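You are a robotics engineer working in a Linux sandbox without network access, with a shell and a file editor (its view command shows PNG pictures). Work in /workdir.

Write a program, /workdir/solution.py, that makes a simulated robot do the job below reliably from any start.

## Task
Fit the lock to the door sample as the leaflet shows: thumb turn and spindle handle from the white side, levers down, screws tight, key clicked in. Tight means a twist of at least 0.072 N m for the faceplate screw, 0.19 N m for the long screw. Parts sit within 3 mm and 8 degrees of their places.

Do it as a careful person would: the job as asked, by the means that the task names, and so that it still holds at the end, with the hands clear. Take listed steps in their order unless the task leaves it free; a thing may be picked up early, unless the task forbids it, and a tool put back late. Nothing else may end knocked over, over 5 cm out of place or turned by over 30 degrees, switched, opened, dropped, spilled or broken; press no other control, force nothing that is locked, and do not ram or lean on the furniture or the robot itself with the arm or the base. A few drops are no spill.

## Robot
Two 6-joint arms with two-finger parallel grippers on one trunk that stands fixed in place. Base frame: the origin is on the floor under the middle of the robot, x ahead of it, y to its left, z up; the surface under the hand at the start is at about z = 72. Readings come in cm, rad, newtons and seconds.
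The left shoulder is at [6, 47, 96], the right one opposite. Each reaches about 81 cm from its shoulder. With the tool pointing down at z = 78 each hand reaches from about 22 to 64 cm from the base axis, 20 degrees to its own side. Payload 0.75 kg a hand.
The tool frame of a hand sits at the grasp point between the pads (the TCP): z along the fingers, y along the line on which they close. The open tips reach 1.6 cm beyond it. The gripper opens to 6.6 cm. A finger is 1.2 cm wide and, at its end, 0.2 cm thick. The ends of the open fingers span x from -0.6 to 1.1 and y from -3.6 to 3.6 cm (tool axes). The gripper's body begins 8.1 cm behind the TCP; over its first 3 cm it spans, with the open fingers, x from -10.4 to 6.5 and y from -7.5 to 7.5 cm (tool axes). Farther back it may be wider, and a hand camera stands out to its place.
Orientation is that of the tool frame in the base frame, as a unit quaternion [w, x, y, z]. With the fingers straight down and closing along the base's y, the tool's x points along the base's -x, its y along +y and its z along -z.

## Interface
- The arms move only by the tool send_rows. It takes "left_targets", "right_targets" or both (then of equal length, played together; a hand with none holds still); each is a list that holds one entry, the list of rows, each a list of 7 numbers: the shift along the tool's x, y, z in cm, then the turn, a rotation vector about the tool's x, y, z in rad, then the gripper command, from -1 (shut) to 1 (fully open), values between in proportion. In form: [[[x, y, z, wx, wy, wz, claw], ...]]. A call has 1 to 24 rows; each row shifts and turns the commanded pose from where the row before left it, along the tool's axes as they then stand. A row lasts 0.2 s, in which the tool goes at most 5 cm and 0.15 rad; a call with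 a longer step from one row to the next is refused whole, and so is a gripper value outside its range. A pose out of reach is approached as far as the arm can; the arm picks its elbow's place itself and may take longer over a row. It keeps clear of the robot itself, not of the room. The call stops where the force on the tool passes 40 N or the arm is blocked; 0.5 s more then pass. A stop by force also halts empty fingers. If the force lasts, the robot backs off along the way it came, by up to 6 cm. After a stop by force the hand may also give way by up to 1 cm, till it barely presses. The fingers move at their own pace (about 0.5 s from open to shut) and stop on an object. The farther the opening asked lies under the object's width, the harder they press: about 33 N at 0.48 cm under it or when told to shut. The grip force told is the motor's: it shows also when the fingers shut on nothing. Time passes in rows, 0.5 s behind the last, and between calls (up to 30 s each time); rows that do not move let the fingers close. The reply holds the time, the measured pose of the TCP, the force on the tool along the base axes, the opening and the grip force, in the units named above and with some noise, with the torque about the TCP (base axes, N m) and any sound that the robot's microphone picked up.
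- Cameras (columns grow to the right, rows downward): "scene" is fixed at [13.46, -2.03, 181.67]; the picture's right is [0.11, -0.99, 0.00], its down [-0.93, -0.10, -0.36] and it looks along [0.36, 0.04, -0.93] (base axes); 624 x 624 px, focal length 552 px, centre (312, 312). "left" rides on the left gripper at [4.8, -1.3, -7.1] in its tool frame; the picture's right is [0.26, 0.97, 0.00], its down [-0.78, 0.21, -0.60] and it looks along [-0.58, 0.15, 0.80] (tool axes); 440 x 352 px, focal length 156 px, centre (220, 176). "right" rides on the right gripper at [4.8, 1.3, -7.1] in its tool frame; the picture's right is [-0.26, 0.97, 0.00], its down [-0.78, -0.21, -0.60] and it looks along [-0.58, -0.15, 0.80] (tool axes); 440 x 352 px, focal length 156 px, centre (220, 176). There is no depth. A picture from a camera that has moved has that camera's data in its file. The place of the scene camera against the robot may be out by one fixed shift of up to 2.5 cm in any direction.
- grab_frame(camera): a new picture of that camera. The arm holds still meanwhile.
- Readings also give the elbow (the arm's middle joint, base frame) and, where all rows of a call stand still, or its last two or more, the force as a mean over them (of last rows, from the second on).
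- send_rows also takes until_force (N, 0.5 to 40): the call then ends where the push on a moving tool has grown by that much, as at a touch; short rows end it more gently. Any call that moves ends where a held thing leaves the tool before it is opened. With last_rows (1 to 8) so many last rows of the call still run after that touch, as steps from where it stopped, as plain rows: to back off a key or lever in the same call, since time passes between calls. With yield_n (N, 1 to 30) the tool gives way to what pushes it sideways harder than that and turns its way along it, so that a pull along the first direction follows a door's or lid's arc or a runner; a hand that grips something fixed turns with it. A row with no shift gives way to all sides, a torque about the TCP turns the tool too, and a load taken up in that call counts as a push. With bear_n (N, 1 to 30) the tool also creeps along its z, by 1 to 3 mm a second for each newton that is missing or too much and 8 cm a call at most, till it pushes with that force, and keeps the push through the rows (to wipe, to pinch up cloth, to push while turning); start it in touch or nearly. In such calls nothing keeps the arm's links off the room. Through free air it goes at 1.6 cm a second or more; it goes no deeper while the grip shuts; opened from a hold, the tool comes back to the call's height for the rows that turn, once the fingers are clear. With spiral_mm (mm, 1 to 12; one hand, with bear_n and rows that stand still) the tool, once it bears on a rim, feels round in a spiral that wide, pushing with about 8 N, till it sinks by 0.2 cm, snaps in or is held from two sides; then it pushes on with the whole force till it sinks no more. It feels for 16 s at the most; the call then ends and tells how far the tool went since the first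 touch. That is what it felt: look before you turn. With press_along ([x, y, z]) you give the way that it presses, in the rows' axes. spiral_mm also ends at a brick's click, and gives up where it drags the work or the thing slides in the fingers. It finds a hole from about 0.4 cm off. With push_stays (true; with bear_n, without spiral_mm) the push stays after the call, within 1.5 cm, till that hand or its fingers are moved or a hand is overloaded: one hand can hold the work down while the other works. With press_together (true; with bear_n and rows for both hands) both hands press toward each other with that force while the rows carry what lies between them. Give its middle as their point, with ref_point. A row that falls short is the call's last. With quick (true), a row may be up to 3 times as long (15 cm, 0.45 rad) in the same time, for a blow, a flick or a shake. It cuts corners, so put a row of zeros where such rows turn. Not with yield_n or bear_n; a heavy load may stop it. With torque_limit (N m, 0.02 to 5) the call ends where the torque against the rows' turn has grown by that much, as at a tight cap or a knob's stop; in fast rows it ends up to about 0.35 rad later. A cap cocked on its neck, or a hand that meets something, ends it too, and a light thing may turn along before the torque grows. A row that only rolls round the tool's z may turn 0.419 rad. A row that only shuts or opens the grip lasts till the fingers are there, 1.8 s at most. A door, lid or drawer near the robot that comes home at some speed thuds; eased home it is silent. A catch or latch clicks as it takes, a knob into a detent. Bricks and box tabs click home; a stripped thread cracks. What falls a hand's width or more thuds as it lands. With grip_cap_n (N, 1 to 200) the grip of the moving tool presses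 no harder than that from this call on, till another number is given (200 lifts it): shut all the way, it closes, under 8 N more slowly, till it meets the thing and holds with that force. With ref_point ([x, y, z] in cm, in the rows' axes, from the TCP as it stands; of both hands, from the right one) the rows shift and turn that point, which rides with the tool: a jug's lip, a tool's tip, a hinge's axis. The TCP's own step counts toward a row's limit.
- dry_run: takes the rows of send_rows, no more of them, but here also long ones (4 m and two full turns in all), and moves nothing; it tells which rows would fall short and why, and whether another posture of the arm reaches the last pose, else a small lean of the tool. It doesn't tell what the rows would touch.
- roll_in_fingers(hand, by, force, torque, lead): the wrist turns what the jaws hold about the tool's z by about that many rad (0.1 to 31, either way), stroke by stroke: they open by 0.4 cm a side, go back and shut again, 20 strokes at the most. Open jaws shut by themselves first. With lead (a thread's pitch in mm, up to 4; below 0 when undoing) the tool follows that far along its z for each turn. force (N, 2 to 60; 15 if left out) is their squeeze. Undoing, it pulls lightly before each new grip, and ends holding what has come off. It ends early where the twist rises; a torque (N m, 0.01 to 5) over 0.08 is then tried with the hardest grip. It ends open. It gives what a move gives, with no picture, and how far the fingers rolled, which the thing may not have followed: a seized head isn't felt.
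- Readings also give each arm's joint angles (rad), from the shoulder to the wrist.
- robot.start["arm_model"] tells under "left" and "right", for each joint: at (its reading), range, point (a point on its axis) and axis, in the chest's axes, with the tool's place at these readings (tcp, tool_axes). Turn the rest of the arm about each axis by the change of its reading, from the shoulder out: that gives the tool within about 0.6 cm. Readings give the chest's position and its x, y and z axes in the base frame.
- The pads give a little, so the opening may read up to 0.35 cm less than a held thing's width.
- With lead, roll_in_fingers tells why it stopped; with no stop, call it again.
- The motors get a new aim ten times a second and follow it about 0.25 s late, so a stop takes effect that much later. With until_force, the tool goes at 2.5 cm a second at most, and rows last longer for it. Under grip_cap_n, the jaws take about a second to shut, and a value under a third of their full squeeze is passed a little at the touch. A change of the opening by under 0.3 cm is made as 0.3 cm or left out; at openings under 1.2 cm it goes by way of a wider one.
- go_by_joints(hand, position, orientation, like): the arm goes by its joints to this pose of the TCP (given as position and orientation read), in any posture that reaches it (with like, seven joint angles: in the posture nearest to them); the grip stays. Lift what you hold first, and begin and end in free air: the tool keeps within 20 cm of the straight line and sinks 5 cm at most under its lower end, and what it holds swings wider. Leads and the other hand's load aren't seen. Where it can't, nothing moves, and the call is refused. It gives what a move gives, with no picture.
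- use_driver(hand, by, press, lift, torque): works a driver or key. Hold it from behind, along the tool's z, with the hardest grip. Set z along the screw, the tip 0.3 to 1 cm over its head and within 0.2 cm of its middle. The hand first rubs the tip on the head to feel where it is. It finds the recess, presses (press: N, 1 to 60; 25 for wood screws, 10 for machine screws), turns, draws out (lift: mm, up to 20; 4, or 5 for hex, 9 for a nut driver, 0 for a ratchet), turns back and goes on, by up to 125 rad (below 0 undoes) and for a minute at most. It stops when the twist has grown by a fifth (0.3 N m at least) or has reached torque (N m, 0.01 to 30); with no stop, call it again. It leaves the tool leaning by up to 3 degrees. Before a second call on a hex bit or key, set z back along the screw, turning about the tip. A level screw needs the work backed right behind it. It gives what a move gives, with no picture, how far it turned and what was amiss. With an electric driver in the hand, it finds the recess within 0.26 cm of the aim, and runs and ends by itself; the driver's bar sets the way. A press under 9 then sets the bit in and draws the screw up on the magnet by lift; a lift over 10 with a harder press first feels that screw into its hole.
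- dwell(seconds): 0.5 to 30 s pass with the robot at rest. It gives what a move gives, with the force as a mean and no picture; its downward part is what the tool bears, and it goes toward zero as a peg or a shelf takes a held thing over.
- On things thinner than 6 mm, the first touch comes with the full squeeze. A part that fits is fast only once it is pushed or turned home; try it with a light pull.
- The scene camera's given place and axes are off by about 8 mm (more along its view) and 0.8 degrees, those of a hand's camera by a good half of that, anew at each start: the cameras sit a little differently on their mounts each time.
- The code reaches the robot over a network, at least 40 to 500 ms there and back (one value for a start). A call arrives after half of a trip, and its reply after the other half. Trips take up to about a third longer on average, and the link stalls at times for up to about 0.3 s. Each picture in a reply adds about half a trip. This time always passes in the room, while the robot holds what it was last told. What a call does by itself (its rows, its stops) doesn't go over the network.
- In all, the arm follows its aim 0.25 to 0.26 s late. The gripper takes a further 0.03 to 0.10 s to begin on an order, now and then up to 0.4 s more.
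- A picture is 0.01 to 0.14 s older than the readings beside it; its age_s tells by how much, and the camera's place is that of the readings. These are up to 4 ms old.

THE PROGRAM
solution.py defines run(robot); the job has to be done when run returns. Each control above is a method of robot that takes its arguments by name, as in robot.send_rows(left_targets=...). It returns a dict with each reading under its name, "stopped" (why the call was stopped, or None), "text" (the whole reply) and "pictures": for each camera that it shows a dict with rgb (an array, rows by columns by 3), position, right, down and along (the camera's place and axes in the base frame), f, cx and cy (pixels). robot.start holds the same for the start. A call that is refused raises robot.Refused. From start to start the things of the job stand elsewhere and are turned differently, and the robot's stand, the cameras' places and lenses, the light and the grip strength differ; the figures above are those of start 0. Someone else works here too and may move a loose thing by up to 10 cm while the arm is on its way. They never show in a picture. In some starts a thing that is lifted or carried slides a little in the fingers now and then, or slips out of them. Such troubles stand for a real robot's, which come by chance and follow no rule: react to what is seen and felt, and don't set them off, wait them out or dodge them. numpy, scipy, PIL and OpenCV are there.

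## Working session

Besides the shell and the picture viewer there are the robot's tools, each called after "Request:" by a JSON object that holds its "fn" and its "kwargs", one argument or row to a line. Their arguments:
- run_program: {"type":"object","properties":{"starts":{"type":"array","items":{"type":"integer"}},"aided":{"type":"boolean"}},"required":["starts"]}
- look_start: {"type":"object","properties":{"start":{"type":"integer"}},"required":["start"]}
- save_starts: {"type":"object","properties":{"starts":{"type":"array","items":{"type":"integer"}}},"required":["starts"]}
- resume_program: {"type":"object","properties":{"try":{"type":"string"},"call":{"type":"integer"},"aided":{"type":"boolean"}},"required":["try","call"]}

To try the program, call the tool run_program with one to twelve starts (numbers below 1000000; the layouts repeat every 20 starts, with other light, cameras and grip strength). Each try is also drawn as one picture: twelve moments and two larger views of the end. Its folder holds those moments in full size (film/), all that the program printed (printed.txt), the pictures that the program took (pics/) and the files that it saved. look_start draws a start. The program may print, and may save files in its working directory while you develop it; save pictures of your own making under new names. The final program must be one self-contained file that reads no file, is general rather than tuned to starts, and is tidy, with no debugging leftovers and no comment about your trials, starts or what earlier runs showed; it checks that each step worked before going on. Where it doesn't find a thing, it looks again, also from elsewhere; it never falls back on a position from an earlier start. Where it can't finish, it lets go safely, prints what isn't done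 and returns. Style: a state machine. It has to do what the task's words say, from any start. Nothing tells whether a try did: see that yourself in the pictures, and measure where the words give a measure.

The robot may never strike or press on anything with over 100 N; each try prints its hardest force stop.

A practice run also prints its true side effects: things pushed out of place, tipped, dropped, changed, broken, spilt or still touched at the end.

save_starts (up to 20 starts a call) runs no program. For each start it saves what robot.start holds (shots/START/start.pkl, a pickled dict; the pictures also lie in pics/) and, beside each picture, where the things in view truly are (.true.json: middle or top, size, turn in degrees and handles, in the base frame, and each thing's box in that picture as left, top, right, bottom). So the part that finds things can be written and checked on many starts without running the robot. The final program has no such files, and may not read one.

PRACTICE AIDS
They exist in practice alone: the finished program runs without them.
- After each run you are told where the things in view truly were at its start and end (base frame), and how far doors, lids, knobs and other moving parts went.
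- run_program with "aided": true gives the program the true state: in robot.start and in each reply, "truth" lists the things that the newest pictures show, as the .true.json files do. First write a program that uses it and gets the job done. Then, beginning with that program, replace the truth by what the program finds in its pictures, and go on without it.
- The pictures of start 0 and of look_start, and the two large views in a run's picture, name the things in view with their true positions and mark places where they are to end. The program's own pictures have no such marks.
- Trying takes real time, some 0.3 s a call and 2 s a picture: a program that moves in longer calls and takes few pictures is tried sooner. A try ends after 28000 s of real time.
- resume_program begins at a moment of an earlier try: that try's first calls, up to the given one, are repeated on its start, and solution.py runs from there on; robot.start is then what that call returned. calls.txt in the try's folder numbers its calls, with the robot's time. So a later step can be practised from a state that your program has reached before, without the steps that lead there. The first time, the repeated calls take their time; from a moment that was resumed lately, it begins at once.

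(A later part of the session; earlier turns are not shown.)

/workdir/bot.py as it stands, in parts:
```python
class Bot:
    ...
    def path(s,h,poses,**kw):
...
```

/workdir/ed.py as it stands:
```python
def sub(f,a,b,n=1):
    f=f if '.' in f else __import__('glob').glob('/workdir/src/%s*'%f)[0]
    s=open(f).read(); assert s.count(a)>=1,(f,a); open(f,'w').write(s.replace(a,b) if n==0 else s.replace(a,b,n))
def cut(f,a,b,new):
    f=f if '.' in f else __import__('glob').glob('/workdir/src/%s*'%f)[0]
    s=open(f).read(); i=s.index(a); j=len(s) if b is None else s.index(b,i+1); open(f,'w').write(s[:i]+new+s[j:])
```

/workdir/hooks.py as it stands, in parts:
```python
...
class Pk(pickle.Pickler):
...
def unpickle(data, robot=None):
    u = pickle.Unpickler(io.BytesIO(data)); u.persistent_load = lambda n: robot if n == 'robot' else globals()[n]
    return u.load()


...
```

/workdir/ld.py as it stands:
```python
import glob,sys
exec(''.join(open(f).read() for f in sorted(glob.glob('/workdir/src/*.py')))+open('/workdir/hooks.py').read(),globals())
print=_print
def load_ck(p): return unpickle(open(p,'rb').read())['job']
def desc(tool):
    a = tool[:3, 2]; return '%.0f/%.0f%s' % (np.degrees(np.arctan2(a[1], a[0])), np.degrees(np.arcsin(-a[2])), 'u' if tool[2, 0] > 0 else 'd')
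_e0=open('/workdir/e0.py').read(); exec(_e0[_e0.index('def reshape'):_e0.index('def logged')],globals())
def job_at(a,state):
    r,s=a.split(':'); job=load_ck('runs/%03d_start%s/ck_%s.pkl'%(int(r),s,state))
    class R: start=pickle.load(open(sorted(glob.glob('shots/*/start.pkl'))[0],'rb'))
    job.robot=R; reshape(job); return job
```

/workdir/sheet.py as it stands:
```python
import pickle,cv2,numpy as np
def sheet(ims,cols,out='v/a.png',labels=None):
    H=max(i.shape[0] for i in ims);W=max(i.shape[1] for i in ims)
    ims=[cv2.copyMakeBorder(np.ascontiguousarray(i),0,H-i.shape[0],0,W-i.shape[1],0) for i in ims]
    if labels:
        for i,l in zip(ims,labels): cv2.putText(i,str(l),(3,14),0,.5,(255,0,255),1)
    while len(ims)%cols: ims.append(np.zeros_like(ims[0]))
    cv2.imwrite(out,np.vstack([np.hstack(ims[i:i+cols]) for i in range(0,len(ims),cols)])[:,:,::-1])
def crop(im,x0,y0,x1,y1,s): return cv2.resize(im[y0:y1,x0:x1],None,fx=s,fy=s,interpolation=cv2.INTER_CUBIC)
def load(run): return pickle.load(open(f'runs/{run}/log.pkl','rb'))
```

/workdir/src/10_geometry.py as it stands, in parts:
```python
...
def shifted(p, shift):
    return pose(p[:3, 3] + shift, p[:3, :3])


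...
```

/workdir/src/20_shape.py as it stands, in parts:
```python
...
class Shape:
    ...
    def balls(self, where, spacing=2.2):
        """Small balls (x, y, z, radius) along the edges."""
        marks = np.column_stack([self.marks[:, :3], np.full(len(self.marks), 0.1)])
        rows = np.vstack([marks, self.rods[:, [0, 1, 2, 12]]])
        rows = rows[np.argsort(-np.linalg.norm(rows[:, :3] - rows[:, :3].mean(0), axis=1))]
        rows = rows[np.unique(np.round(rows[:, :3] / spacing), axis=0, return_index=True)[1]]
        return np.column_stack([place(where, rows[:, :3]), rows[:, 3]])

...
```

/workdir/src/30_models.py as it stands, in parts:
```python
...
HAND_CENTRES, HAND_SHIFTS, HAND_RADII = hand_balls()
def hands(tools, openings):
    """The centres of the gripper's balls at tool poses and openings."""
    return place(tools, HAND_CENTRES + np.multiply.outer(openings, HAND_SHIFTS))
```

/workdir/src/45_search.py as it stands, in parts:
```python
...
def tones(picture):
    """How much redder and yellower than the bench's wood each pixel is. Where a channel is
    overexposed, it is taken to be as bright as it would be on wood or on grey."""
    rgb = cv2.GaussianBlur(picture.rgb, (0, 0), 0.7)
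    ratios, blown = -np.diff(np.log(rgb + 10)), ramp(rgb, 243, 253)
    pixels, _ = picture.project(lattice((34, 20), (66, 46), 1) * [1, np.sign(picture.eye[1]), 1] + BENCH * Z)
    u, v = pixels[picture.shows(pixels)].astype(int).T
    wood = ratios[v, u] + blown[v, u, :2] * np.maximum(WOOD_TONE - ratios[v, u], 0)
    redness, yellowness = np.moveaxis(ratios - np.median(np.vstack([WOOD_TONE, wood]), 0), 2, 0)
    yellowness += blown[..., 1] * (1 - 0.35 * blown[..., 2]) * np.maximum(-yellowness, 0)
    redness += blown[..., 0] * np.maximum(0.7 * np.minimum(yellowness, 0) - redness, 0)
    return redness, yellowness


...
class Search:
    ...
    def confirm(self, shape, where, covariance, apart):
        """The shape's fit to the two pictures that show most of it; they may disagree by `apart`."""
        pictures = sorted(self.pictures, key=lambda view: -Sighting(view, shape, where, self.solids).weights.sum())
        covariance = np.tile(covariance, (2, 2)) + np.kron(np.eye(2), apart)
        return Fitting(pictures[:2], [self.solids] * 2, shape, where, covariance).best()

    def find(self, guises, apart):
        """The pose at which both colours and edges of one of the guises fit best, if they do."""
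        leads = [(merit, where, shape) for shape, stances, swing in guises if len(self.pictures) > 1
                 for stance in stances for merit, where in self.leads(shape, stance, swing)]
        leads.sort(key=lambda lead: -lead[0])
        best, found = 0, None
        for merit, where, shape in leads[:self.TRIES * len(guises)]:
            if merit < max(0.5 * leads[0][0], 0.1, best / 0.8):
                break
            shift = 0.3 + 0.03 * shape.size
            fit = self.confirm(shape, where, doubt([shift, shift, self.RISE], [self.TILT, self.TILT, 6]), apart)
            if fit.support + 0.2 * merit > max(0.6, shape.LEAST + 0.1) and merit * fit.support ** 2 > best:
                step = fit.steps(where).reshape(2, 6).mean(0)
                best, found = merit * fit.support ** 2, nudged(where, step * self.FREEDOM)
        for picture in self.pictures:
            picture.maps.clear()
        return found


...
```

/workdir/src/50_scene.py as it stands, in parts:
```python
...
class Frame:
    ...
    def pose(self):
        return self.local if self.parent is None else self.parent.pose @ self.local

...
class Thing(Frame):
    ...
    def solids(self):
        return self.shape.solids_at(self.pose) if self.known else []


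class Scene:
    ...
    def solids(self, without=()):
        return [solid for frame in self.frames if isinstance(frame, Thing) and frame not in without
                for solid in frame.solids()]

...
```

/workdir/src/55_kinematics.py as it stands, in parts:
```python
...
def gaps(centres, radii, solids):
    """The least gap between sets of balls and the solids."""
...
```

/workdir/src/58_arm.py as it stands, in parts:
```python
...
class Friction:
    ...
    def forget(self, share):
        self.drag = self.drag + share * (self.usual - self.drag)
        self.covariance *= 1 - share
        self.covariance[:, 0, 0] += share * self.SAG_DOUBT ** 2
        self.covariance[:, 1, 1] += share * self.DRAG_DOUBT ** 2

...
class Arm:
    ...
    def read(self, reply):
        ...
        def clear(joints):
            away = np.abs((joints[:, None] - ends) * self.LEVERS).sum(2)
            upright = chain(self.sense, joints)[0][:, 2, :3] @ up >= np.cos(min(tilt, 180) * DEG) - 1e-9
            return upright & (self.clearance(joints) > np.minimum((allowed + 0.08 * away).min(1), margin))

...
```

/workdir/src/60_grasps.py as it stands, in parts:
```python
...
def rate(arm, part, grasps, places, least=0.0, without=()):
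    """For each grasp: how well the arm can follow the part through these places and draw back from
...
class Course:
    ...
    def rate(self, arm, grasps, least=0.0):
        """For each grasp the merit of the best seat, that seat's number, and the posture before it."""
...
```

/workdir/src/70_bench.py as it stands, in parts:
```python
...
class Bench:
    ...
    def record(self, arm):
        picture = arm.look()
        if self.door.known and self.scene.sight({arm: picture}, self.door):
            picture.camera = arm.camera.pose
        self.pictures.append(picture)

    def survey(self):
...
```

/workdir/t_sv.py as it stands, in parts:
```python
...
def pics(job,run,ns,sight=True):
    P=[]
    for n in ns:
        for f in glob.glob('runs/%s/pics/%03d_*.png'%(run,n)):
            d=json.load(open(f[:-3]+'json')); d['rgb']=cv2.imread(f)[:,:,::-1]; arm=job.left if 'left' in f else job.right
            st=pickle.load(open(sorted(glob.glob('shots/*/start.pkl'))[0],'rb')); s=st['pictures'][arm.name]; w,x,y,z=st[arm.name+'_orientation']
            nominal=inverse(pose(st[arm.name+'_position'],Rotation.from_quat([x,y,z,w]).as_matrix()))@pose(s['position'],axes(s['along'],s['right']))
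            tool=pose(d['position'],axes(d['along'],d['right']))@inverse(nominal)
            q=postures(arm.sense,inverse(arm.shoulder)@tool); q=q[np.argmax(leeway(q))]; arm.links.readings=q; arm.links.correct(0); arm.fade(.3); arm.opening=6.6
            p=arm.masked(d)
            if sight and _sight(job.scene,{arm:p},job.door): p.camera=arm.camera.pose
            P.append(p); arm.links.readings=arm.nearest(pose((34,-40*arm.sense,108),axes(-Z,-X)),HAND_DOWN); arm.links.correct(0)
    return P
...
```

View /workdir/v/a.png

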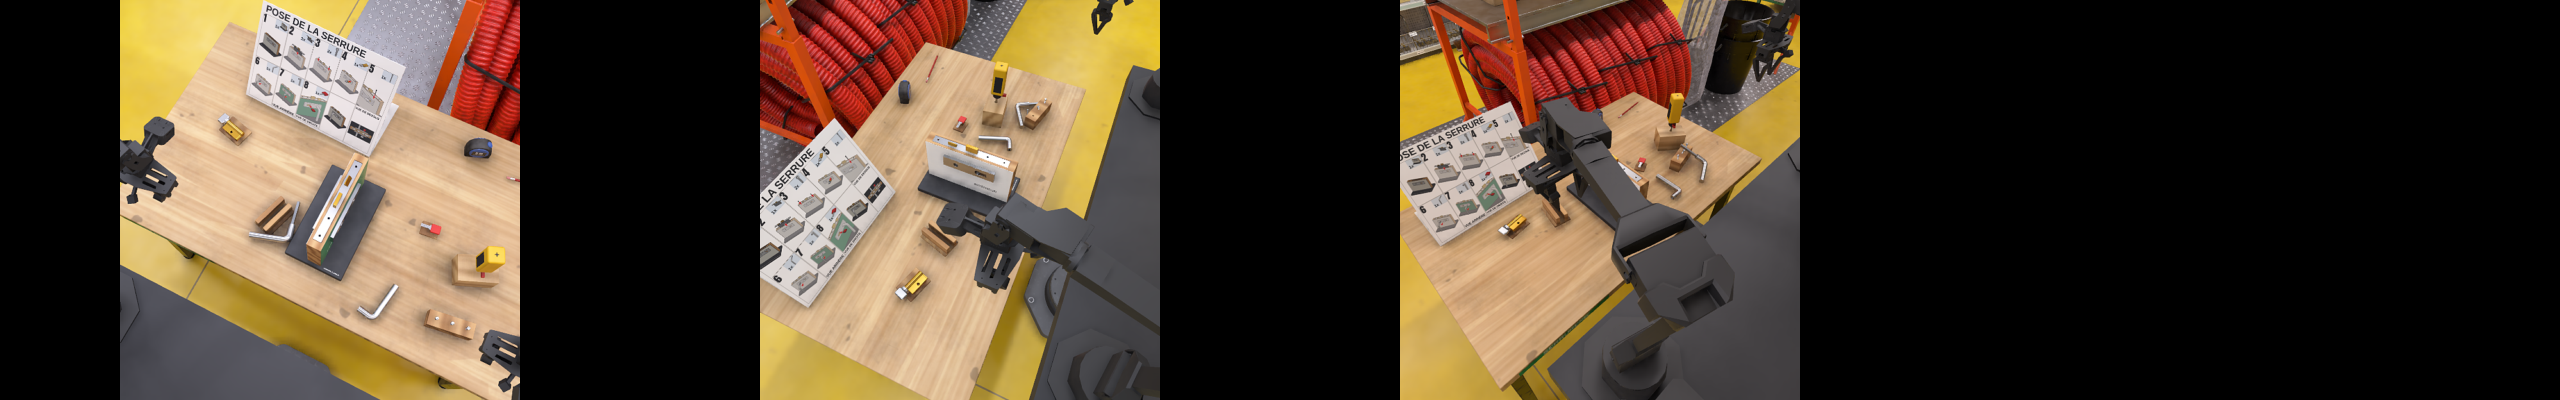

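```bash
cd /workdir && for d in runs/150_start*; do echo $d; tail -n 3 $d/full.txt | cut -c1-200; ls -la --time-style=full-iso $d/full.txt $d/sv_* | awk '{print $5,$7,$9}'; done; tail -qn1 runs/149*/full.txt runs/146*/full.txt; free -m; nproc; df -h /workdir | tail -1; cat /sys/fs/cgroup/memory.max /sys/fs/cgroup/memory.peak /sys/fs/cgroup/memory.events 2>/dev/null
```

```text
runs/150_start600
 found [ 42.4 -28.3  72.3]
 noted spindle handle [ 43.3 -23.9  72.7] 91
 took r spindle handle w1.82 -88/89d q[0.4 0.6 1.9 0.  0.6 1.6]
1909 11:58:31.331534823 runs/150_start600/full.txt
167359019 11:57:57.647533403 runs/150_start600/sv_220.pkl
runs/150_start601
 took l spindle handle w1.80 -153/89d q[ 0.7  0.6  1.9  0.   0.6 -1.5]
  fit66 c247 rl spindle handle 0.80/357 [-0.16 -0.01 -0.09 | 1.9 0.2 -3.5] chi 1.2 SHIFT(0.67)
 took r spindle handle w1.65 110/41u q[0.6 0.6 1.2 0.8 1.2 0.6]
2283 11:58:44.791535391 runs/150_start601/full.txt
167359019 11:57:36.419532507 runs/150_start601/sv_227.pkl
runs/150_start602
Not done: put the spindle handle in from the white side; make room for the socket handle; snap the socket handle on; slide the door sample back; take the hands clear
== END  call 367  t=829.6  cpu 116
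cpu 116 rss 524
4038 12:12:51.207571091 runs/150_start602/full.txt
167359019 11:58:28.183534690 runs/150_start602/sv_245.pkl
runs/150_start603
c193 dropped spindle handle [ 44.6  -6.5 100.9] edge 30.0 door [51.3 -0.3]
 TROUBLE c193 the held thing left the tool < drop hand_over fetch fit_level fit_spindle
Could not put the spindle handle in from the white side: the held thing left the tool
2104 11:57:35.309049840 runs/150_start603/full.txt
runs/150_start604
c198 dropped spindle handle [ 41.9  -3.9 103.8] edge 30.0 door [52.1 -4.3]
 TROUBLE c198 the held thing left the tool < drop hand_over fetch fit_level fit_spindle
Could not put the spindle handle in from the white side: the held thing left the tool
2041 11:57:09.027255012 runs/150_start604/full.txt
167359019 11:58:38.755535136 runs/150_start604/sv_262.pkl
runs/150_start605
Not done: put the spindle handle in from the white side; make room for the socket handle; snap the socket handle on; slide the door sample back; take the hands clear
== END  call 347  t=845.4  cpu 118
cpu 118 rss 478
4072 12:13:22.672903887 runs/150_start605/full.txt
163641840 12:09:19.075562144 runs/150_start605/sv_230.pkl
runs/150_start606
Not done: put the spindle handle in from the white side; make room for the socket handle; snap the socket handle on; slide the door sample back; take the hands clear
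== END  call 779  t=1775.0  cpu 229
cpu 230 rss 794
5414 12:24:58.939601786 runs/150_start606/full.txt
159924661 11:57:55.256289917 runs/150_start606/sv_220.pkl
167359019 12:09:50.975563489 runs/150_start606/sv_270.pkl
167359019 12:11:27.755567572 runs/150_start606/sv_329.pkl
167359019 12:12:51.963571123 runs/150_start606/sv_379.pkl
163641840 12:14:35.323575483 runs/150_start606/sv_440.pkl
163641840 12:16:32.339580418 runs/150_start606/sv_506.pkl
163641840 12:18:01.843584193 runs/150_start606/sv_556.pkl
163641840 12:19:51.583588822 runs/150_start606/sv_618.pkl
163641840 12:21:39.011593353 runs/150_start606/sv_684.pkl
161163650 12:23:08.891597144 runs/150_start606/sv_735.pkl
runs/150_start607
c168 dropped spindle handle [ 39.6  -0.2 106.6] edge 30.0 door [44.4 -6.7]
 TROUBLE c168 the held thing left the tool < drop hand_over fetch fit_level fit_spindle
Could not put the spindle handle in from the white side: the held thing left the tool
1869 11:56:07.341367000 runs/150_start607/full.txt
167359019 11:57:33.275532375 runs/150_start607/sv_232.pkl
cpu 114 rss 409
cpu 107 rss 388
cpu 105 rss 393
cpu 97 rss 408
cpu 114 rss 421
cpu 100 rss 398
cpu 119 rss 413
cpu 120 rss 408
cpu 126 rss 409
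               total        used        free      shared  buff/cache   available
Mem:            3984         436        3005          13         812        3548
Swap:              0           0           0
2
/dev/vda        252G   22G   61G  26% /ls: cannot access 'runs/150_start603/sv_*': No such file or directory
```

```bash
cd /workdir && cat src/40_vision.py && sed -n 1,169p src/20_shape.py
```

```text
# ----------------------------------------------------------------------------
# Vision: fitting shapes to the edges of a picture.
# ----------------------------------------------------------------------------

def sharp(slope, around):
    """What is left of a slope beyond that around it: much of an outline, little of a gleam or shadow."""
    return 1.4 * (slope - np.clip(around, np.minimum(slope, 0), np.maximum(slope, 0)))


class Picture:
    """A picture, the pose of its camera, and the part of it that the fingers leave free."""
    TURNS, SPREADS = 16, (15, 9, 5, 3, 1)

    def __init__(self, data, camera):
        self.rgb = np.asarray(data["rgb"], np.float32)
        self.camera = camera
        self.f, self.centre = data["f"], np.array([data["cx"], data["cy"]]) - 0.5
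        self.free = np.ones(self.rgb.shape[:2], bool)
        self.maps = {}

    @cached_property
    def channels(self):
        red, green, blue = cv2.split(self.rgb)
        channels = cv2.merge([(red + green + blue) / 3, 1.2 * (red - blue), 1.2 * (red - green)])
        return cv2.GaussianBlur(channels, (0, 0), 0.6)

    @cached_property
    def gain(self):
        return 130 / (cv2.GaussianBlur(self.channels[..., 0], (0, 0), 5) + 40)

    @cached_property
    def slopes(self):
        """To the right and downward, for each channel."""
        smooth = cv2.GaussianBlur(self.channels, (0, 0), 0.7)
        slopes = [cv2.Sobel(smooth, cv2.CV_32F, dx, 1 - dx, scale=0.125) * self.gain[..., None] for dx in (1, 0)]
        return np.array([cv2.split(sharp(slope, cv2.GaussianBlur(slope, (0, 0), 2))) for slope in slopes])

    @property
    def eye(self):
        return self.camera[:3, 3]

    def project(self, points):
        local = (points - self.eye) @ self.camera[:3, :3]
        depth = np.maximum(local[..., 2], 0.3)
        return self.centre + self.f * local[..., :2] / depth[..., None], depth

    def rays(self):
        """The direction in which each pixel looks."""
        pixels = np.dstack(np.indices(self.free.shape)[::-1])
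        return (pixels - self.centre) @ self.camera[:3, :2].T + self.f * self.camera[:3, 2]

    def shows(self, pixels, border=3):
        height, width = self.free.shape
        u, v = np.round(pixels[..., 0]).astype(int), np.round(pixels[..., 1]).astype(int)
        inside = (u >= border) & (u < width - border) & (v >= border) & (v < height - border)
        return inside & self.free[np.clip(v, 0, height - 1), np.clip(u, 0, width - 1)]

    def cover(self, points, margin):
        """Marks the hull of the points as hidden."""
        blind = np.zeros(self.free.shape, np.uint8)
        cv2.fillConvexPoly(blind, cv2.convexHull(self.project(points)[0].astype(np.int32)), 1)
        self.free &= cv2.dilate(blind, np.ones((2 * margin + 1,) * 2, np.uint8)) == 0

    @staticmethod
    def strength(slope, cue):
        """How much the channels' slopes across an edge look like the expected ones."""
        size = np.sqrt((slope ** 2).sum(0))
        signed = sum(channel * CUES[cue, i] for i, channel in enumerate(slope))
        return np.where(cue == ANY, size, np.maximum(1.2 * signed, 0.3 * size))

    def edge_maps(self, kind):
        """For a kind of edge, by cue and direction: how near such an edge is, at several spreads."""
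        if kind not in self.maps:
            cue, sector = divmod(kind, self.TURNS)
            c, s = np.float32(turn(Z * 2 * np.pi * sector / self.TURNS)[:2, 0])
            across, along = self.slopes[0] * c + self.slopes[1] * s, self.slopes[1] * c - self.slopes[0] * s
            value = np.maximum(self.strength(across, cue) - np.sqrt((along ** 2).sum(0)) - 1, 0)
            peak = cv2.dilate(value, None)
            value = value / (peak + 5) * value / (peak + 1e-3)
            value[~self.free] = value[[0, -1]] = value[:, [0, -1]] = 0.25
            value = (255 * value).astype(np.uint8)
            self.maps[kind] = [cv2.blur(cv2.dilate(value, np.ones((n, n))), (n, n)) for n in self.SPREADS]
        return self.maps[kind]

    def likeness(self, kinds, level, pixels):
        """How near each row of pixels lies to edges of their kinds, from 0 to 1."""
        height, width = self.free.shape
        u, v = (np.clip((pixels[..., i] + 0.5).astype(np.int32), 0, size - 1) for i, size in enumerate((width, height)))
        kinds, which = np.unique(kinds, return_inverse=True)
        maps = np.array([self.edge_maps(kind)[level] for kind in kinds])
        return maps.take((which * height + v) * width + u).mean(-1) / 255


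class Sighting:
    """The edge points that a picture should show of a shape at a pose."""

    def __init__(self, picture, shape, where, solids=()):
        self.picture, self.origin = picture, where[:3, 3]
        rotation = where[:3, :3]
        rows, keep = shape.edges_from(place(inverse(where), picture.eye))
        points = place(where, rows[:, :3])
        pixels, depth = picture.project(points)
        keep &= (depth > 1.5) & picture.shows(pixels)
        keep[keep] = ~hidden(picture.eye, points[keep], shape.solids_at(where) + list(solids))
        self.index = np.flatnonzero(keep)
        rows, self.points, self.pixels = rows[keep], points[keep], pixels[keep]
        ahead = (np.eye(3)[:2] * picture.f - (self.pixels - picture.centre)[..., None] * Z) / depth[keep, None, None]
        ahead = ahead @ picture.camera[:3, :3].T
        self.flow = np.concatenate([ahead, np.cross((self.points - self.origin)[:, None], ahead)], 2)
        tangent = np.einsum("nij,nj->ni", ahead, rows[:, 3:6] @ rotation.T)
        outward = np.einsum("nij,nj->ni", ahead, rows[:, 6:9] @ rotation.T)
        self.normals = unit(tangent[:, ::-1] * [1, -1])
        self.normals[(self.normals * outward).sum(1) < 0] *= -1
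        self.cues = rows[:, 9].astype(int)
        self.weights = rows[:, 10] * np.minimum(np.linalg.norm(tangent, axis=1) * rows[:, 11] / 3, 1.5)
        self.across = np.einsum("ni,nij->nj", self.normals, self.flow)

    def sample(self, count):
        """So many of the points, chosen by weight, and their kinds of edge."""
        share = np.cumsum(self.weights) / self.weights.sum()
        chosen = np.searchsorted(share, (np.arange(count) + 0.5) / count)
        angles = np.arctan2(self.normals[chosen, 1], self.normals[chosen, 0])
        sectors = np.round(angles / (2 * np.pi) * Picture.TURNS).astype(int) % Picture.TURNS
        sectors = np.where(self.cues[chosen] == ANY, sectors % (Picture.TURNS // 2), sectors)
        return chosen, self.cues[chosen] * Picture.TURNS + sectors

    def search(self, covariance, count):
        """The steps within the covariance that best lay the points on edges, best first."""
        chosen, kinds = self.sample(200)
        flow, across = self.flow[chosen].reshape(-1, 6), self.across[chosen]
        prior, metric = np.linalg.inv(covariance), across.T @ across / len(across)
        steps = np.vstack([np.zeros(6), RANDOM.normal(size=(5000, 6)) @ np.linalg.cholesky(covariance).T * 1.2])
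        reach = np.sqrt(np.trace(metric @ covariance))
        for level, spread in enumerate(Picture.SPREADS):
            if spread > 2 * reach + 3:
                continue
            for _ in range(2):
                pixels = self.pixels[chosen] + (steps @ flow.T).reshape(len(steps), -1, 2)
                score = self.picture.likeness(kinds, level, pixels) - 0.002 * ((steps @ prior) * steps).sum(1)
                best = self.distinct(steps[np.argsort(-score)[:600]], metric, 0.3 * spread, 100)
                scatter = np.linalg.cholesky(np.linalg.inv(prior * 4 + metric * 6 / (0.5 * spread + 0.5) ** 2))
                steps = np.vstack([best, np.repeat(best, 2000 // len(best), 0)])
                steps[len(best):] += RANDOM.normal(size=(len(steps) - len(best), 6)) @ scatter.T
        return self.distinct(best, metric, 1.5, count)

    @staticmethod
    def distinct(steps, metric, apart, count):
        """The first steps that differ from each other by so many pixels."""
        inner = steps @ metric @ steps.T
        near = np.diag(inner)[:, None] + np.diag(inner) - 2 * inner < apart ** 2
        left, taken = np.ones(len(steps), bool), []
        while left.any() and len(taken) < count:
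            taken.append(left.argmax())
            left &= ~near[taken[-1]]
        return steps[taken]

    def measure(self, reach):
        """For each point: how far off the nearest fitting edge is, in pixels, and how clear."""
        offsets = np.arange(-reach - 3, reach + 3.01, 0.5)
        line = self.pixels[:, None] + offsets[:, None] * self.normals[:, None]
        side = (self.normals[:, ::-1] * [1, -1])[:, None]
        profile = sum(cv2.remap(self.picture.channels, (line + k * side).astype(np.float32), None, cv2.INTER_CUBIC,
                                borderMode=cv2.BORDER_REPLICATE) for k in (-1, 0, 1)) / 3
        u, v = np.round(self.pixels).astype(int).T
        slope = (profile[:, 2:] - profile[:, :-2]) * self.picture.gain[v, u, None, None]
        slope = 0.75 * sharp(slope[:, 4:-4], (slope[:, :-8] + slope[:, 8:]) / 2)
        value = Picture.strength(np.moveaxis(slope, 2, 0), self.cues[:, None])
        before, here, after = value[:, :-2], value[:, 1:-1], value[:, 2:]
        offsets = offsets[6:-6]
        merit = np.where((here > before) & (here >= after), here, 0) * np.exp(-0.5 * (offsets / (0.6 * reach)) ** 2)
        rows, best = np.arange(len(value)), merit.argmax(1)
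        before, here, after = before[rows, best], here[rows, best], after[rows, best]
        offset = offsets[best] + np.clip(0.25 * (after - before) / (2 * here - before - after + 1e-6), -0.3, 0.3)
        clarity = np.where(merit[rows, best] > 0, here ** 2 / (here ** 2 + 36), 0)
        return offset, clarity


class Fit:
    """Where each picture shows a shape, how surely, and the share of its edges that they show there."""

    def __init__(self, poses, covariance, support=0.0, extent=0.0):
        self.poses, self.covariance, self.support, self.extent = poses, covariance, support, extent

    @property
    def proof(self):
        """The support, which counts for less where little of the shape is in view."""
        return self.support * self.extent / (self.extent + 5)

    def steps(self, guess):
        return np.concatenate([difference(where, guess) for where in self.poses])


class Fitting:
    """The search for a shape in pictures of one moment. Each has its own pose of the shape, as its
    camera may be off; the covariance of the steps from the guess to these poses ties them together."""

    def __init__(self, pictures, solids, shape, guess, covariance):
        self.pictures, self.shape, self.guess = pictures, shape, guess
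        outline = shape.balls(guess)[:, :3]
        self.solids = [in_front(picture.eye, outline, others, 4) for picture, others in zip(pictures, solids)]
        self.start, self.prior = Fit([guess] * len(pictures), covariance), np.linalg.inv(covariance)

    def sighting(self, fit, i):
        return Sighting(self.pictures[i], self.shape, fit.poses[i], self.solids[i])

    def merit(self, fit):
        step = fit.steps(self.guess)
        return fit.support - 0.003 * step @ self.prior @ step / len(self.pictures)

    def refine(self, fit, step, used):
        """Moves a fit by a step and draws it onto the nearest edges of the pictures that are used."""
        for reach in (4, 3, 2, 2):
            fit = Fit([nudged(*pair) for pair in zip(fit.poses, step.reshape(-1, 6))], fit.covariance)
            sightings = [(i, self.sighting(fit, i)) for i in used]
            sightings = [(i, sighting) for i, sighting in sightings if sighting.weights.sum() > 3]
            if not sightings:
                return self.start
            offset, clarity = np.hstack([sighting.measure(reach) for _, sighting in sightings])
            weights = np.hstack([sighting.weights for _, sighting in sightings])
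            across = np.vstack([np.kron(np.eye(len(fit.poses))[i], sighting.across) for i, sighting in sightings])
            step, back = 0 * step, -fit.steps(self.guess)
            for scale in (0.5, 0.35, 0.25, 0.25):
                agreement = 1 / (1 + ((offset - across @ step) / (scale * reach)) ** 2)
                weighted = across.T * (weights * clarity * agreement)
                covariance = np.linalg.inv(weighted @ across + self.prior)
                step = covariance @ (weighted @ offset + self.prior @ back)
        found = clarity * np.exp(-0.5 * ((offset - across @ step) / 0.8) ** 2)
        return Fit([nudged(*pair) for pair in zip(fit.poses, step.reshape(-1, 6))], covariance,
                   np.average(found, weights=weights), weights.sum())

    def leads(self, fit, i, covariance, count):
        """Steps from a fit, within the covariance, that lay the shape on edges of one picture."""
        sighting, own = self.sighting(fit, i), slice(6 * i, 6 * i + 6)
        if sighting.weights.sum() <= 3:
            return []
        steps = sighting.search(covariance[own, own], count)
        return steps @ np.linalg.solve(covariance[own, own], covariance[own])

    def best(self):
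        every, still = range(len(self.pictures)), np.zeros(len(self.prior))
        fits = [self.refine(self.start, still, every)]
        for i in every:
            for step in self.leads(self.start, i, self.start.covariance, 3):
                fit = self.refine(self.start, step, [i])
                for j in set(every) - {i}:
                    fit = self.refine(fit, next(iter(self.leads(fit, j, 2 * fit.covariance, 1)), still), every)
                fits.append(fit)
        best = max(fits, key=self.merit)
        for i in every:
            if np.abs(self.sighting(best, i).across @ difference(best.poses[i], self.guess)).max(initial=0) > 6:
                fits += [self.refine(best, step, every) for step in self.leads(best, i, 0.1 * self.start.covariance, 3)]
        return max(fits, key=self.merit)


# ----------------------------------------------------------------------------
# Shapes: the edges that a camera sees of a thing, and the solids that hide them.
# ----------------------------------------------------------------------------

# What changes across an edge, from inside to outside, in (light, red - blue, red - green).
ANY, DARK, GREY, WARM, RED, BRIGHT = range(6)
CUES = np.array([[0, 0, 0], [1, 0, 0], [0, 1, 0], [0, -1, 0], [0, 0, -1], [-1, 0, 0]], np.float32)
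COLOURS = ["wood", "grey", "yellow", "red", "green"]


class Shape:
    STEP = 0.2
    LEAST = 0.5     # the share of its edges that a picture must show

    def __init__(self):
        self.marks = np.zeros((0, 18))   # point, tangent, two face normals, outward, cue, weight, length
        self.rods = np.zeros((0, 17))    # centre, tangent, two face normals, radius, taper, cue, weight, length
        self.spots = np.zeros((0, 4))    # point, colour
        self.solids = []                 # (pose, half sizes, is it round about its z)

    @property
    def size(self):
        return np.ptp(self.spots[:, :3], axis=0).max()

    def mark(self, points, tangents, faces, outward, cue, weight, length):
        rows = np.zeros((len(points), 18))
        for i, part in enumerate((points, tangents, faces[0], faces[1], outward)):
            rows[:, 3 * i:3 * i + 3] = part
        rows[:, 15:] = cue, weight, length
        self.marks = np.vstack([self.marks, rows])

    def spaced(self, a, b):
        a, b = np.array(a, float), np.array(b, float)
        length = np.linalg.norm(b - a)
        count = max(2, int(length / self.STEP + 0.3))
        return a + (np.arange(count)[:, None] + 0.5) / count * (b - a), unit(b - a), length / count

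    def tint(self, colour, a, b, count):
        """A row of spots by whose colour the shape is found."""
        index = COLOURS.index(colour)
        self.spots = np.vstack([self.spots, np.linspace([*a, index], [*b, index], count)])

    def edge(self, a, b, face, other, cue=ANY, weight=1.0):
        """A straight edge between two faces."""
        points, tangent, length = self.spaced(a, b)
        self.mark(points, tangent, (face, other), unit(np.add(face, other)), cue, weight, length)

    def border(self, a, b, face, outward, cue=ANY, weight=1.0):
        """A straight border of a patch or hole that lies in a face."""
        points, tangent, length = self.spaced(a, b)
        self.mark(points, tangent, (face, face), outward, cue, weight, length)

    def outline(self, corners, face, cue=ANY, weight=1.0, closed=True):
        corners = np.array(corners, float)
        for a, b in list(zip(corners, np.roll(corners, -1, 0)))[:None if closed else -1]:
            outward = unit(np.cross(b - a, face))
            self.border(a, b, face, outward * np.sign(outward @ (a - corners.mean(0))), cue, weight)

    def ring(self, centre, face, radius, cue=DARK, weight=1.0, rim=False, arc=np.pi):
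        """A round hole in a face or, with rim, the rim of a round end; arc counts from x."""
        frame = axes(face, X if abs(face[0]) < 0.9 else Y)
        count = max(12, int(2 * arc * radius / self.STEP * 1.5))
        angles = ((np.arange(count) + 0.5) / count * 2 - 1) * arc
        outward = np.outer(np.cos(angles), frame[:, 0]) + np.outer(np.sin(angles), frame[:, 1])
        self.mark(np.add(centre, radius * outward), np.cross(face, outward),
                  (face, outward if rim else face), unit(outward + face) if rim else outward,
                  cue, weight, 2 * arc * radius / count)

    def box(self, low, high):
        low, high = np.minimum(low, high), np.maximum(low, high)
        self.solids.append((pose((low + high) / 2), (high - low) / 2, False))

    def block(self, low, high, cue=ANY, weight=1.0, without=(), rounding=0.0):
        """A box with its edges, but for those of the faces whose normals are in `without`."""
        low, high = np.minimum(low, high), np.maximum(low, high)
        self.box(low + 0.3 * rounding, high - 0.3 * rounding)
        low, high = low + rounding, high - rounding
        for along in range(3):
            i, j = (along + 1) % 3, (along + 2) % 3
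            for si, sj in ((-1, -1), (-1, 1), (1, -1), (1, 1)):
                faces = si * np.eye(3)[i], sj * np.eye(3)[j]
                if any(face @ normal > 0.5 for face in faces for normal in without):
                    continue
                a = np.where(faces[0] + faces[1] > 0, high, low)
                b = np.where(np.eye(3)[along] > 0, high, a)
                if rounding:
                    self.rod(a, b, rounding, cue, weight, faces)
                else:
                    self.edge(a, b, *faces, cue, weight)

    def rod(self, a, b, radius, cue=ANY, weight=1.0, faces=None, taper=0.0):
        """A round bar or cone, or a rounded edge between two faces; its outline depends on the view."""
        points, tangent, length = self.spaced(a, b)
        rows = np.zeros((len(points), 17))
        rows[:, :3], rows[:, 3:6], rows[:, 13:] = points, tangent, (taper, cue, weight, length)
        rows[:, 12] = radius + taper * (points - a) @ tangent
        rows[:, 6:12] = np.ravel(faces) if faces else 0
        self.rods = np.vstack([self.rods, rows])
        if not faces:
            frame = axes(tangent, X if abs(tangent[0]) < 0.9 else Y)
            half = np.array([radius, radius, length * len(points) / 2])
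            self.solids.append((pose(points.mean(0), frame), half, True))

    def joined(self, other, where):
        """This shape together with another that sits at a pose in it."""
        result, marks, rods = Shape(), other.marks.copy(), other.rods.copy()
        for rows, vectors in ((marks, 5), (rods, 4)):
            for i in range(vectors):
                rows[:, 3 * i:3 * i + 3] = rows[:, 3 * i:3 * i + 3] @ where[:3, :3].T
            rows[:, :3] += where[:3, 3]
        result.marks, result.rods = np.vstack([self.marks, marks]), np.vstack([self.rods, rods])
        result.solids, result.spots = self.solids + other.solids_at(where), self.spots
        return result

    def solids_at(self, where):
        return [(where @ frame, half, is_round) for frame, half, is_round in self.solids]

    def balls(self, where, spacing=2.2):
        """Small balls (x, y, z, radius) along the edges."""
        marks = np.column_stack([self.marks[:, :3], np.full(len(self.marks), 0.1)])
        rows = np.vstack([marks, self.rods[:, [0, 1, 2, 12]]])
        rows = rows[np.argsort(-np.linalg.norm(rows[:, :3] - rows[:, :3].mean(0), axis=1))]
        rows = rows[np.unique(np.round(rows[:, :3] / spacing), axis=0, return_index=True)[1]]
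        return np.column_stack([place(where, rows[:, :3]), rows[:, 3]])

    def edges_from(self, eye):
        """Rows of point, tangent, outward, cue, weight, length; and which of them face the eye."""
        m, r = self.marks, self.rods
        view = unit(eye - m[:, :3])
        one, two = (view * m[:, 6:9]).sum(1), (view * m[:, 9:12]).sum(1)
        level = (m[:, 6:9] == m[:, 9:12]).all(1)
        crease = ~level & (np.minimum(one, two) > 0.05)
        rows = [np.column_stack([m[:, :6], m[:, 12:15], np.where(crease, ANY, m[:, 15]),
                                 m[:, 16] * np.where(crease, 0.4, 1.0), m[:, 17]])]
        facing = [np.maximum(one, two) > np.where(level, 0.2, 0.03)]
        across = eye - r[:, :3]
        across -= r[:, 3:6] * (across * r[:, 3:6]).sum(1, keepdims=True)
        lean = np.minimum(r[:, 12:13] / (np.linalg.norm(across, axis=1, keepdims=True) + 1e-9), 1.0)
        for side in (-1, 1):
            outward = lean * unit(across) + side * np.sqrt(1 - lean ** 2) * np.cross(r[:, 3:6], unit(across))
            points, tangents = r[:, :3] + r[:, 12:13] * outward, r[:, 3:6] + r[:, 13:14] * outward
            rows.append(np.column_stack([points, tangents, outward, r[:, 14:]]))
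            within = np.minimum((outward * r[:, 6:9]).sum(1), (outward * r[:, 9:12]).sum(1)) >= 0
            facing.append(within & (lean[:, 0] < 0.8))
        return np.vstack(rows), np.concatenate(facing)


def hidden(eye, points, solids, inset=0.02):
    """Which of the points lie behind one of the solids."""
    result = np.zeros(len(points), bool)
    for frame, half, is_round in solids:
        half = half[:, None] - inset
        start = frame[:3, :3].T @ (eye - frame[:3, 3])[:, None]
        ray = frame[:3, :3].T @ (points - eye).T + 1e-12
        middle, length = -start / ray, half / np.abs(ray)
        enter, leave = (middle - length).max(0), (middle + length).min(0)
        if is_round:
            a, b = (ray[:2] ** 2).sum(0), (ray[:2] * start[:2]).sum(0)
            root = np.sqrt(np.maximum(b * b - a * ((start[:2] ** 2).sum() - half[0] ** 2), 0))
            enter, leave = np.maximum(enter, (-b - root) / a), np.minimum(leave, (root - b) / a)
        result |= np.maximum(enter, 0) < np.minimum(leave, 1)
    return result


def in_front(eye, points, solids, margin):
    """Those of the solids that come within a margin of hiding one of the points."""
    return [solid for solid in solids if hidden(eye, points, [solid], -margin).any()]
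```

```bash
cd /workdir && grep -n "def handle_shape" -A32 src/30_models.py; grep -n "HAND_RADII" -B12 -A22 src/30_models.py src/55_kinematics.py | head -90; sed -n 1,14p src/30_models.py
```

```text
134:def handle_shape(spindle):
135-    """Origin at the neck's free end; y along the neck to the bend, the lever along -z."""
136-    s = Shape()
137-    s.LEAST = 0.45
138-    path = [(0, NECK + BEND * (np.sin(a) - 1), BEND * (np.cos(a) - 1)) for a in np.linspace(0, np.pi / 2, 4)]
139-    for a, b in zip([(0, 0, 0), *path], [*path, (0, NECK, -LEVER)]):
140-        s.rod(a, b, TUBE)
141-    s.tint("grey", (0, 0.6, 0), (0, 3.2, 0), 4)
142-    s.tint("grey", (0, NECK, -1.4), (0, NECK, 0.6 - LEVER), 6)
143-    s.ring((0, 0, 0), -Y, TUBE, ANY, 2, rim=True)
144-    s.ring((0, NECK, -LEVER), -Z, TUBE, ANY, 2, rim=True)
145-    if spindle:
146-        s.tint("grey", (0, 0.5 - SPINDLE, 0), (0, -1, 0), 6)
147-        for z in (-0.9, 0.9):
148-            s.tint("wood", (0, 1 - SPINDLE, z), (0, -1.5, z), 5)
149-        s.block((-0.35, -SPINDLE, -0.35), (0.35, 0, 0.35), without=[Y])
150-    return s
151-
152-
153-def block_shape(low, high, weight=0.3):
154-    s = Shape()
155-    s.block(low, high, ANY, weight, without=[-Z])
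156-    return s
157-
158-
159-def stand_shape(screws=()):
160-    """Origin in the middle of its top; with the screws that are given."""
161-    s = block_shape((-2, -6, -4.5), (2, 6, 0))
162-    s.tint("wood", (0, -6, 1.2), (0, 6, 1.2), 4)
163-    for screw in screws:
164-        head = (*screw.local[:2, 3], 1.2)
165-        s.tint("grey", head, head, 1)
166-        s = s.joined(screw.shape, screw.local)
src/30_models.py-223-
src/30_models.py-224-def hand_balls():
src/30_models.py-225-    """Balls that fill out the shut gripper: centres, their shifts for each cm of opening, and radii."""
src/30_models.py-226-    finger = [((0.15, 0.6), 0.27, 1.35, 0.32), ((-0.1, 0.62), 0.55, 0.45, 0.47), ((-0.35, 0.7), 0.85, -0.7, 0.62),
src/30_models.py-227-              ((-0.75, 0.85), 1.2, -2.2, 0.82), ((-1.3, 0, 1.3), 1.4, -4, 0.95), ((-1.7, 1.5), 1.7, -6.2, 1.4)]
src/30_models.py-228-    fingers = [(x, side * y, z, r, side / 2) for xs, y, z, r in finger for x in xs for side in (-1, 1)]
src/30_models.py-229-    body = [(x, y, -9.7, 1.9, 0) for x in (-2.2, 0, 2.2) for y in (-6, -3, 0, 3, 6)]
src/30_models.py-230-    body += [(5, y, -8.3, 1.8, 0) for y in (-1.2, 1.2)] + [(-8.2, y, -10.3, 2.6, 0) for y in (-1.2, 1.2)]
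src/30_models.py-231-    balls = np.array(fingers + body + [(-4, 0, -13, 2.5, 0), (0, 0, -14, 3.5, 0), (0, 0, -19, 4, 0)])
src/30_models.py-232-    return balls[:, :3], np.outer(balls[:, 4], Y), balls[:, 3]
src/30_models.py-233-
src/30_models.py-234-
src/30_models.py:235:HAND_CENTRES, HAND_SHIFTS, HAND_RADII = hand_balls()
src/30_models.py-236-
src/30_models.py-237-
src/30_models.py-238-def hands(tools, openings):
src/30_models.py-239-    """The centres of the gripper's balls at tool poses and openings."""
src/30_models.py-240-    return place(tools, HAND_CENTRES + np.multiply.outer(openings, HAND_SHIFTS))


# ----------------------------------------------------------------------------
# The things of the job.
# ----------------------------------------------------------------------------

BASE_TOP, DOOR_TOP, PLATE_FACE, HOLE_HEIGHT, PROUD = 1.9, 18.5, 2.92, 13.5, 0.9
PILOT_X, LONG_SCREW_X, SPINDLE_X, CYLINDER_X = 10.1, -5.2, 3.5, -3.5
NECK, BEND, LEVER, TUBE, SPINDLE = 4.65, 1.38, 10.85, 0.95, 7.6
SCREWS = [("near screw", 2.4, (0, 4, 1.45)), ("far screw", 2.4, (0, 0, 1.45)), ("long screw", 5.8, (0, -4, 1.75))]
FINGERTIP = np.array([0.35, 0, 1.1])


def door_shape(lock_in=False, from_left=False):
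```

```bash
cd /workdir && cat > /tmp/p2.py <<'EOF'
from ed import *
sub('40','self.rgb = np.asarray(data["rgb"], np.float32)','self.rgb = np.asarray(data["rgb"])')
sub('40','cv2.split(self.rgb)','cv2.split(np.float32(self.rgb))')
sub('45','cv2.GaussianBlur(picture.rgb, (0, 0), 0.7)','cv2.GaussianBlur(np.float32(picture.rgb), (0, 0), 0.7)')
sub('40','''    @property
    def eye(self):''','''    def forget(self):
        """Frees the memory of all that can be worked out again."""
        self.maps = {}
        for name in ("channels", "gain", "slopes"):
            vars(self).pop(name, None)

    @property
    def eye(self):''')
sub('45','''        covariance = np.tile(covariance, (2, 2))''','''        for picture in pictures[2:]:
            picture.forget()
        covariance = np.tile(covariance, (2, 2))''')
sub('45','''        for picture in self.pictures:
            picture.maps.clear()
''','')
sub('70','''        self.pictures.append(picture)
''','''        picture.forget()
        self.pictures.append(picture)
''')
EOF
PYTHONPATH=. python3 /tmp/p2.py; grep -n "\.rgb" src/*; sed -i 's/P.append(p);/p.forget(); P.append(p);/' t_sv.py; python3 t_mem.py
cat > shrink.py <<'EOF'
from ld import *
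import os
for f in sorted(glob.glob('runs/150*/sv_*.pkl')):
    if os.path.getsize(f)<1e8: continue
    d=unpickle(open(f,'rb').read())
    for p in d['job'].pictures: p.rgb=p.rgb.astype(np.uint8); p.forget()
    with open(f,'wb') as o: Pk(o).dump(d)
    print(f,os.path.getsize(f))
EOF
python3 shrink.py
```

```text
src/40_vision.py:17:        self.rgb = np.asarray(data["rgb"])
src/40_vision.py:20:        self.free = np.ones(self.rgb.shape[:2], bool)
src/40_vision.py:25:        red, green, blue = cv2.split(np.float32(self.rgb))
src/45_search.py:22:    rgb = cv2.GaussianBlur(np.float32(picture.rgb), (0, 0), 0.7)
import rss now 98 max 99 traced [0, 0]
job rss now 136 max 167 traced [5, 59]
load rss now 136 max 167 traced [11, 29]
rate rss now 136 max 167 traced [11, 15]
first rss now 145 max 167 traced [10, 36]
site rss now 145 max 167 traced [10, 13]
vantage rss now 146 max 167 traced [10, 23]
pics 10 rss now 143 max 182 traced [16, 76]
cleared rss now 143 max 182 traced [16, 17]
search rss now 171 max 182 traced [49, 61]
leaflet 3 rss now 210 max 235 traced [72, 106]
driver 5 rss now 251 max 290 traced [130, 178]
key 2 rss now 285 max 290 traced [101, 175]
socket handle 2 rss now 265 max 290 traced [76, 146]
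screw stand 2 rss now 265 max 290 traced [76, 121]
runs/150_start600/sv_220.pkl 15573297
runs/150_start601/sv_227.pkl 15573297
runs/150_start602/sv_245.pkl 15573297
runs/150_start604/sv_262.pkl 15573297
runs/150_start605/sv_230.pkl 15573297
runs/150_start606/sv_220.pkl 15573297
runs/150_start606/sv_270.pkl 15573297
runs/150_start606/sv_329.pkl 15573297
runs/150_start606/sv_379.pkl 15573297
runs/150_start606/sv_440.pkl 15573297
runs/150_start606/sv_506.pkl 15573297
runs/150_start606/sv_556.pkl 15573297
runs/150_start606/sv_618.pkl 15573297
runs/150_start606/sv_684.pkl 15573297
runs/150_start606/sv_735.pkl 15573297
runs/150_start607/sv_232.pkl 15573297
```

```bash
cd /workdir && cat > t_w.py <<'EOF'
from ld import *
for a in ('150:602','150:605'):
    job=job_at(a,'END'); p=job.spindle; print(a,p.known,p.pose.round(2)); 
    for f in job.scene.frames:
        if isinstance(f,Thing) and f.known and f is not p:
            b=p.shape.balls(p.pose,.5); g=gaps(b[:,:3],b[:,3],f.solids())
            if g<8: print('  ',f.name,f.pose[:3,3],'gap %.1f'%g)
    for hand in job.scene.arms:
        G=p.grasps; room=gaps(hands(p.pose@G['pose'],G['opening']),HAND_RADII,job.scene.solids([p])); room2=(hands(p.pose@G['pose'],G['opening'])[...,2]-HAND_RADII).min(-1)-72
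        print(hand.name,np.sort(np.minimum(room,room2))[::-1][:5],[np.isfinite(rate(hand,p,G,[shifted(p.pose,6*Z),p.pose],l)[0]).sum() for l in (0,-.4,-.8)])
EOF
python3 t_w.py; grep -A30 dropped runs/150_start602/full.txt | cut -c1-170; ls runs/150_start602/pics | grep png | tail -32 | tr '\n' ' '; ls runs/150_start605/pics | grep png | tail -32 | tr '\n' ' '
```

```text
150:602 True [[ 0.23  0.16 -0.96 40.84]
 [-0.03 -0.98 -0.17 18.38]
 [-0.97  0.07 -0.22 72.03]
 [ 0.    0.    0.    1.  ]]
   door sample [54.94  5.65 72.  ] gap -1.1
   lock holder [47.78 20.97 72.02] gap -0.0
left [-0.49 -0.51 -0.52 -0.71 -0.79] [np.int64(0), np.int64(0), np.int64(5)]
right [-0.49 -0.51 -0.52 -0.71 -0.79] [np.int64(0), np.int64(0), np.int64(0)]
150:605 True [[  0.21   0.84   0.5   48.19]
 [ -0.19   0.54  -0.82 -37.26]
 [ -0.96   0.07   0.27  72.91]
 [  0.     0.     0.     1.  ]]
   driver [ 57.73 -27.23  72.61] gap 7.4
   near screw [ 44.69 -28.22  77.96] gap 4.6
   far screw [ 43.73 -32.1   77.96] gap 5.9
   long screw [ 42.78 -35.99  78.26] gap 3.1
   socket handle [ 47.44 -13.83  72.95] gap 6.8
   screw stand [ 43.73 -32.1   76.51] gap 0.4
   tool block [ 57.73 -27.23  72.01] gap 3.0
left [-0.57 -0.73 -0.77 -0.85 -0.85] [np.int64(0), np.int64(0), np.int64(0)]
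right [-0.57 -0.73 -0.77 -0.85 -0.85] [np.int64(0), np.int64(0), np.int64(3)]
c181 dropped spindle handle [ 42.   10.8 101.8] edge 30.0 door [52.4  5.6]
 TROUBLE c181 the held thing left the tool < drop hand_over fetch fit_level fit_spindle
Could not put the spindle handle in from the white side: the held thing left the tool
 found [45.1 16.1 72.5]
 noted spindle handle [41.1 18.3 72.4] -85
 TROUBLE c248 the hands find no way to take the spindle handle < first_grasp pick fetch fit_level fit_spindle
Could not put the spindle handle in from the white side: the hands find no way to take the spindle handle
 TROUBLE c264 the hands find no way to take the spindle handle < first_grasp pick fetch fit_level fit_spindle
Could not put the spindle handle in from the white side: the hands find no way to take the spindle handle
 TROUBLE c277 the hands find no way to take the spindle handle < first_grasp pick fetch fit_level fit_spindle
Could not put the spindle handle in from the white side: the hands find no way to take the spindle handle
  fit76 c294 l spindle handle 0.49/109 [-0.27 -1.05 -0.06 | -1.6 -0.4 6.4] chi 1.8 SHIFT(0.35)
  fit77 c296 l spindle handle 0.44/110 [0.16 0.20 0.04 | 0.6 0.2 -2.6] chi 0.6 SHIFT(0.29) UNSEEN
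 TROUBLE c296 the spindle handle is not where it was < clasp take pick fetch fit_level fit_spindle
Could not put the spindle handle in from the white side: the spindle handle is not where it was
  fit80 c312 l spindle handle 0.49/201 [-0.21 1.08 -0.13 | 1.6 0.4 -7.5] chi 2.1 SHIFT(0.32)
 TROUBLE c312 the hands find no way to take the spindle handle < first_grasp pick fetch fit_level fit_spindle
Could not put the spindle handle in from the white side: the hands find no way to take the spindle handle
 TROUBLE c325 the hands find no way to take the spindle handle < first_grasp pick fetch fit_level fit_spindle
Could not put the spindle handle in from the white side: the hands find no way to take the spindle handle
 took l door sample w3.87 -1/50u q[ 0.9  0.6  1.3 -0.7  0.9 -1.8]
 hauling [2.2,0.1,0.0]~4/F25 [2.0,0.2,0.0]~5/F25 [1.3,0.1,0.0]~6/F21 [0.6,-0.1,0.0]~6/F26 [-0.2,-0.2,0.0]~6/F24
 haul left -0.24
 noted door sample [55.3  5.7 72. ] -0
 shifted [ 2.52 -0.06] -> [54.94  5.65]
Not done: put the spindle handle in from the white side; make room for the socket handle; snap the socket handle on; slide the door sample back; take the hands clear
== END  call 367  t=829.6  cpu 116
cpu 116 rss 524
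264_right.png 266_right.png 270_right.png 275_left.png 277_left.png 280_left.png 282_left.png 284_left.png 289_left.png 297_left.png 302_right.png 306_left.png 314_left.png 317_right.png 320_left.png 327_left.png 330_right.png 333_left.png 339_left.png 341_left.png 350_left.png 354_right.png 358_left.png 365_left.png 369_right.png 372_left.png 378_left.png 381_right.png 390_left.png 392_left.png 409_left.png 413_right.png 246_right.png 248_right.png 250_right.png 252_right.png 255_right.png 260_left.png 262_left.png 264_left.png 267_left.png 269_left.png 272_right.png 279_left.png 282_right.png 285_right.png 292_left.png 295_right.png 298_right.png 305_left.png 308_right.png 311_right.png 318_left.png 321_right.png 324_right.png 330_left.png 334_right.png 337_right.png 343_left.png 347_right.png 355_left.png 357_left.png 388_left.png 392_right.png 
```

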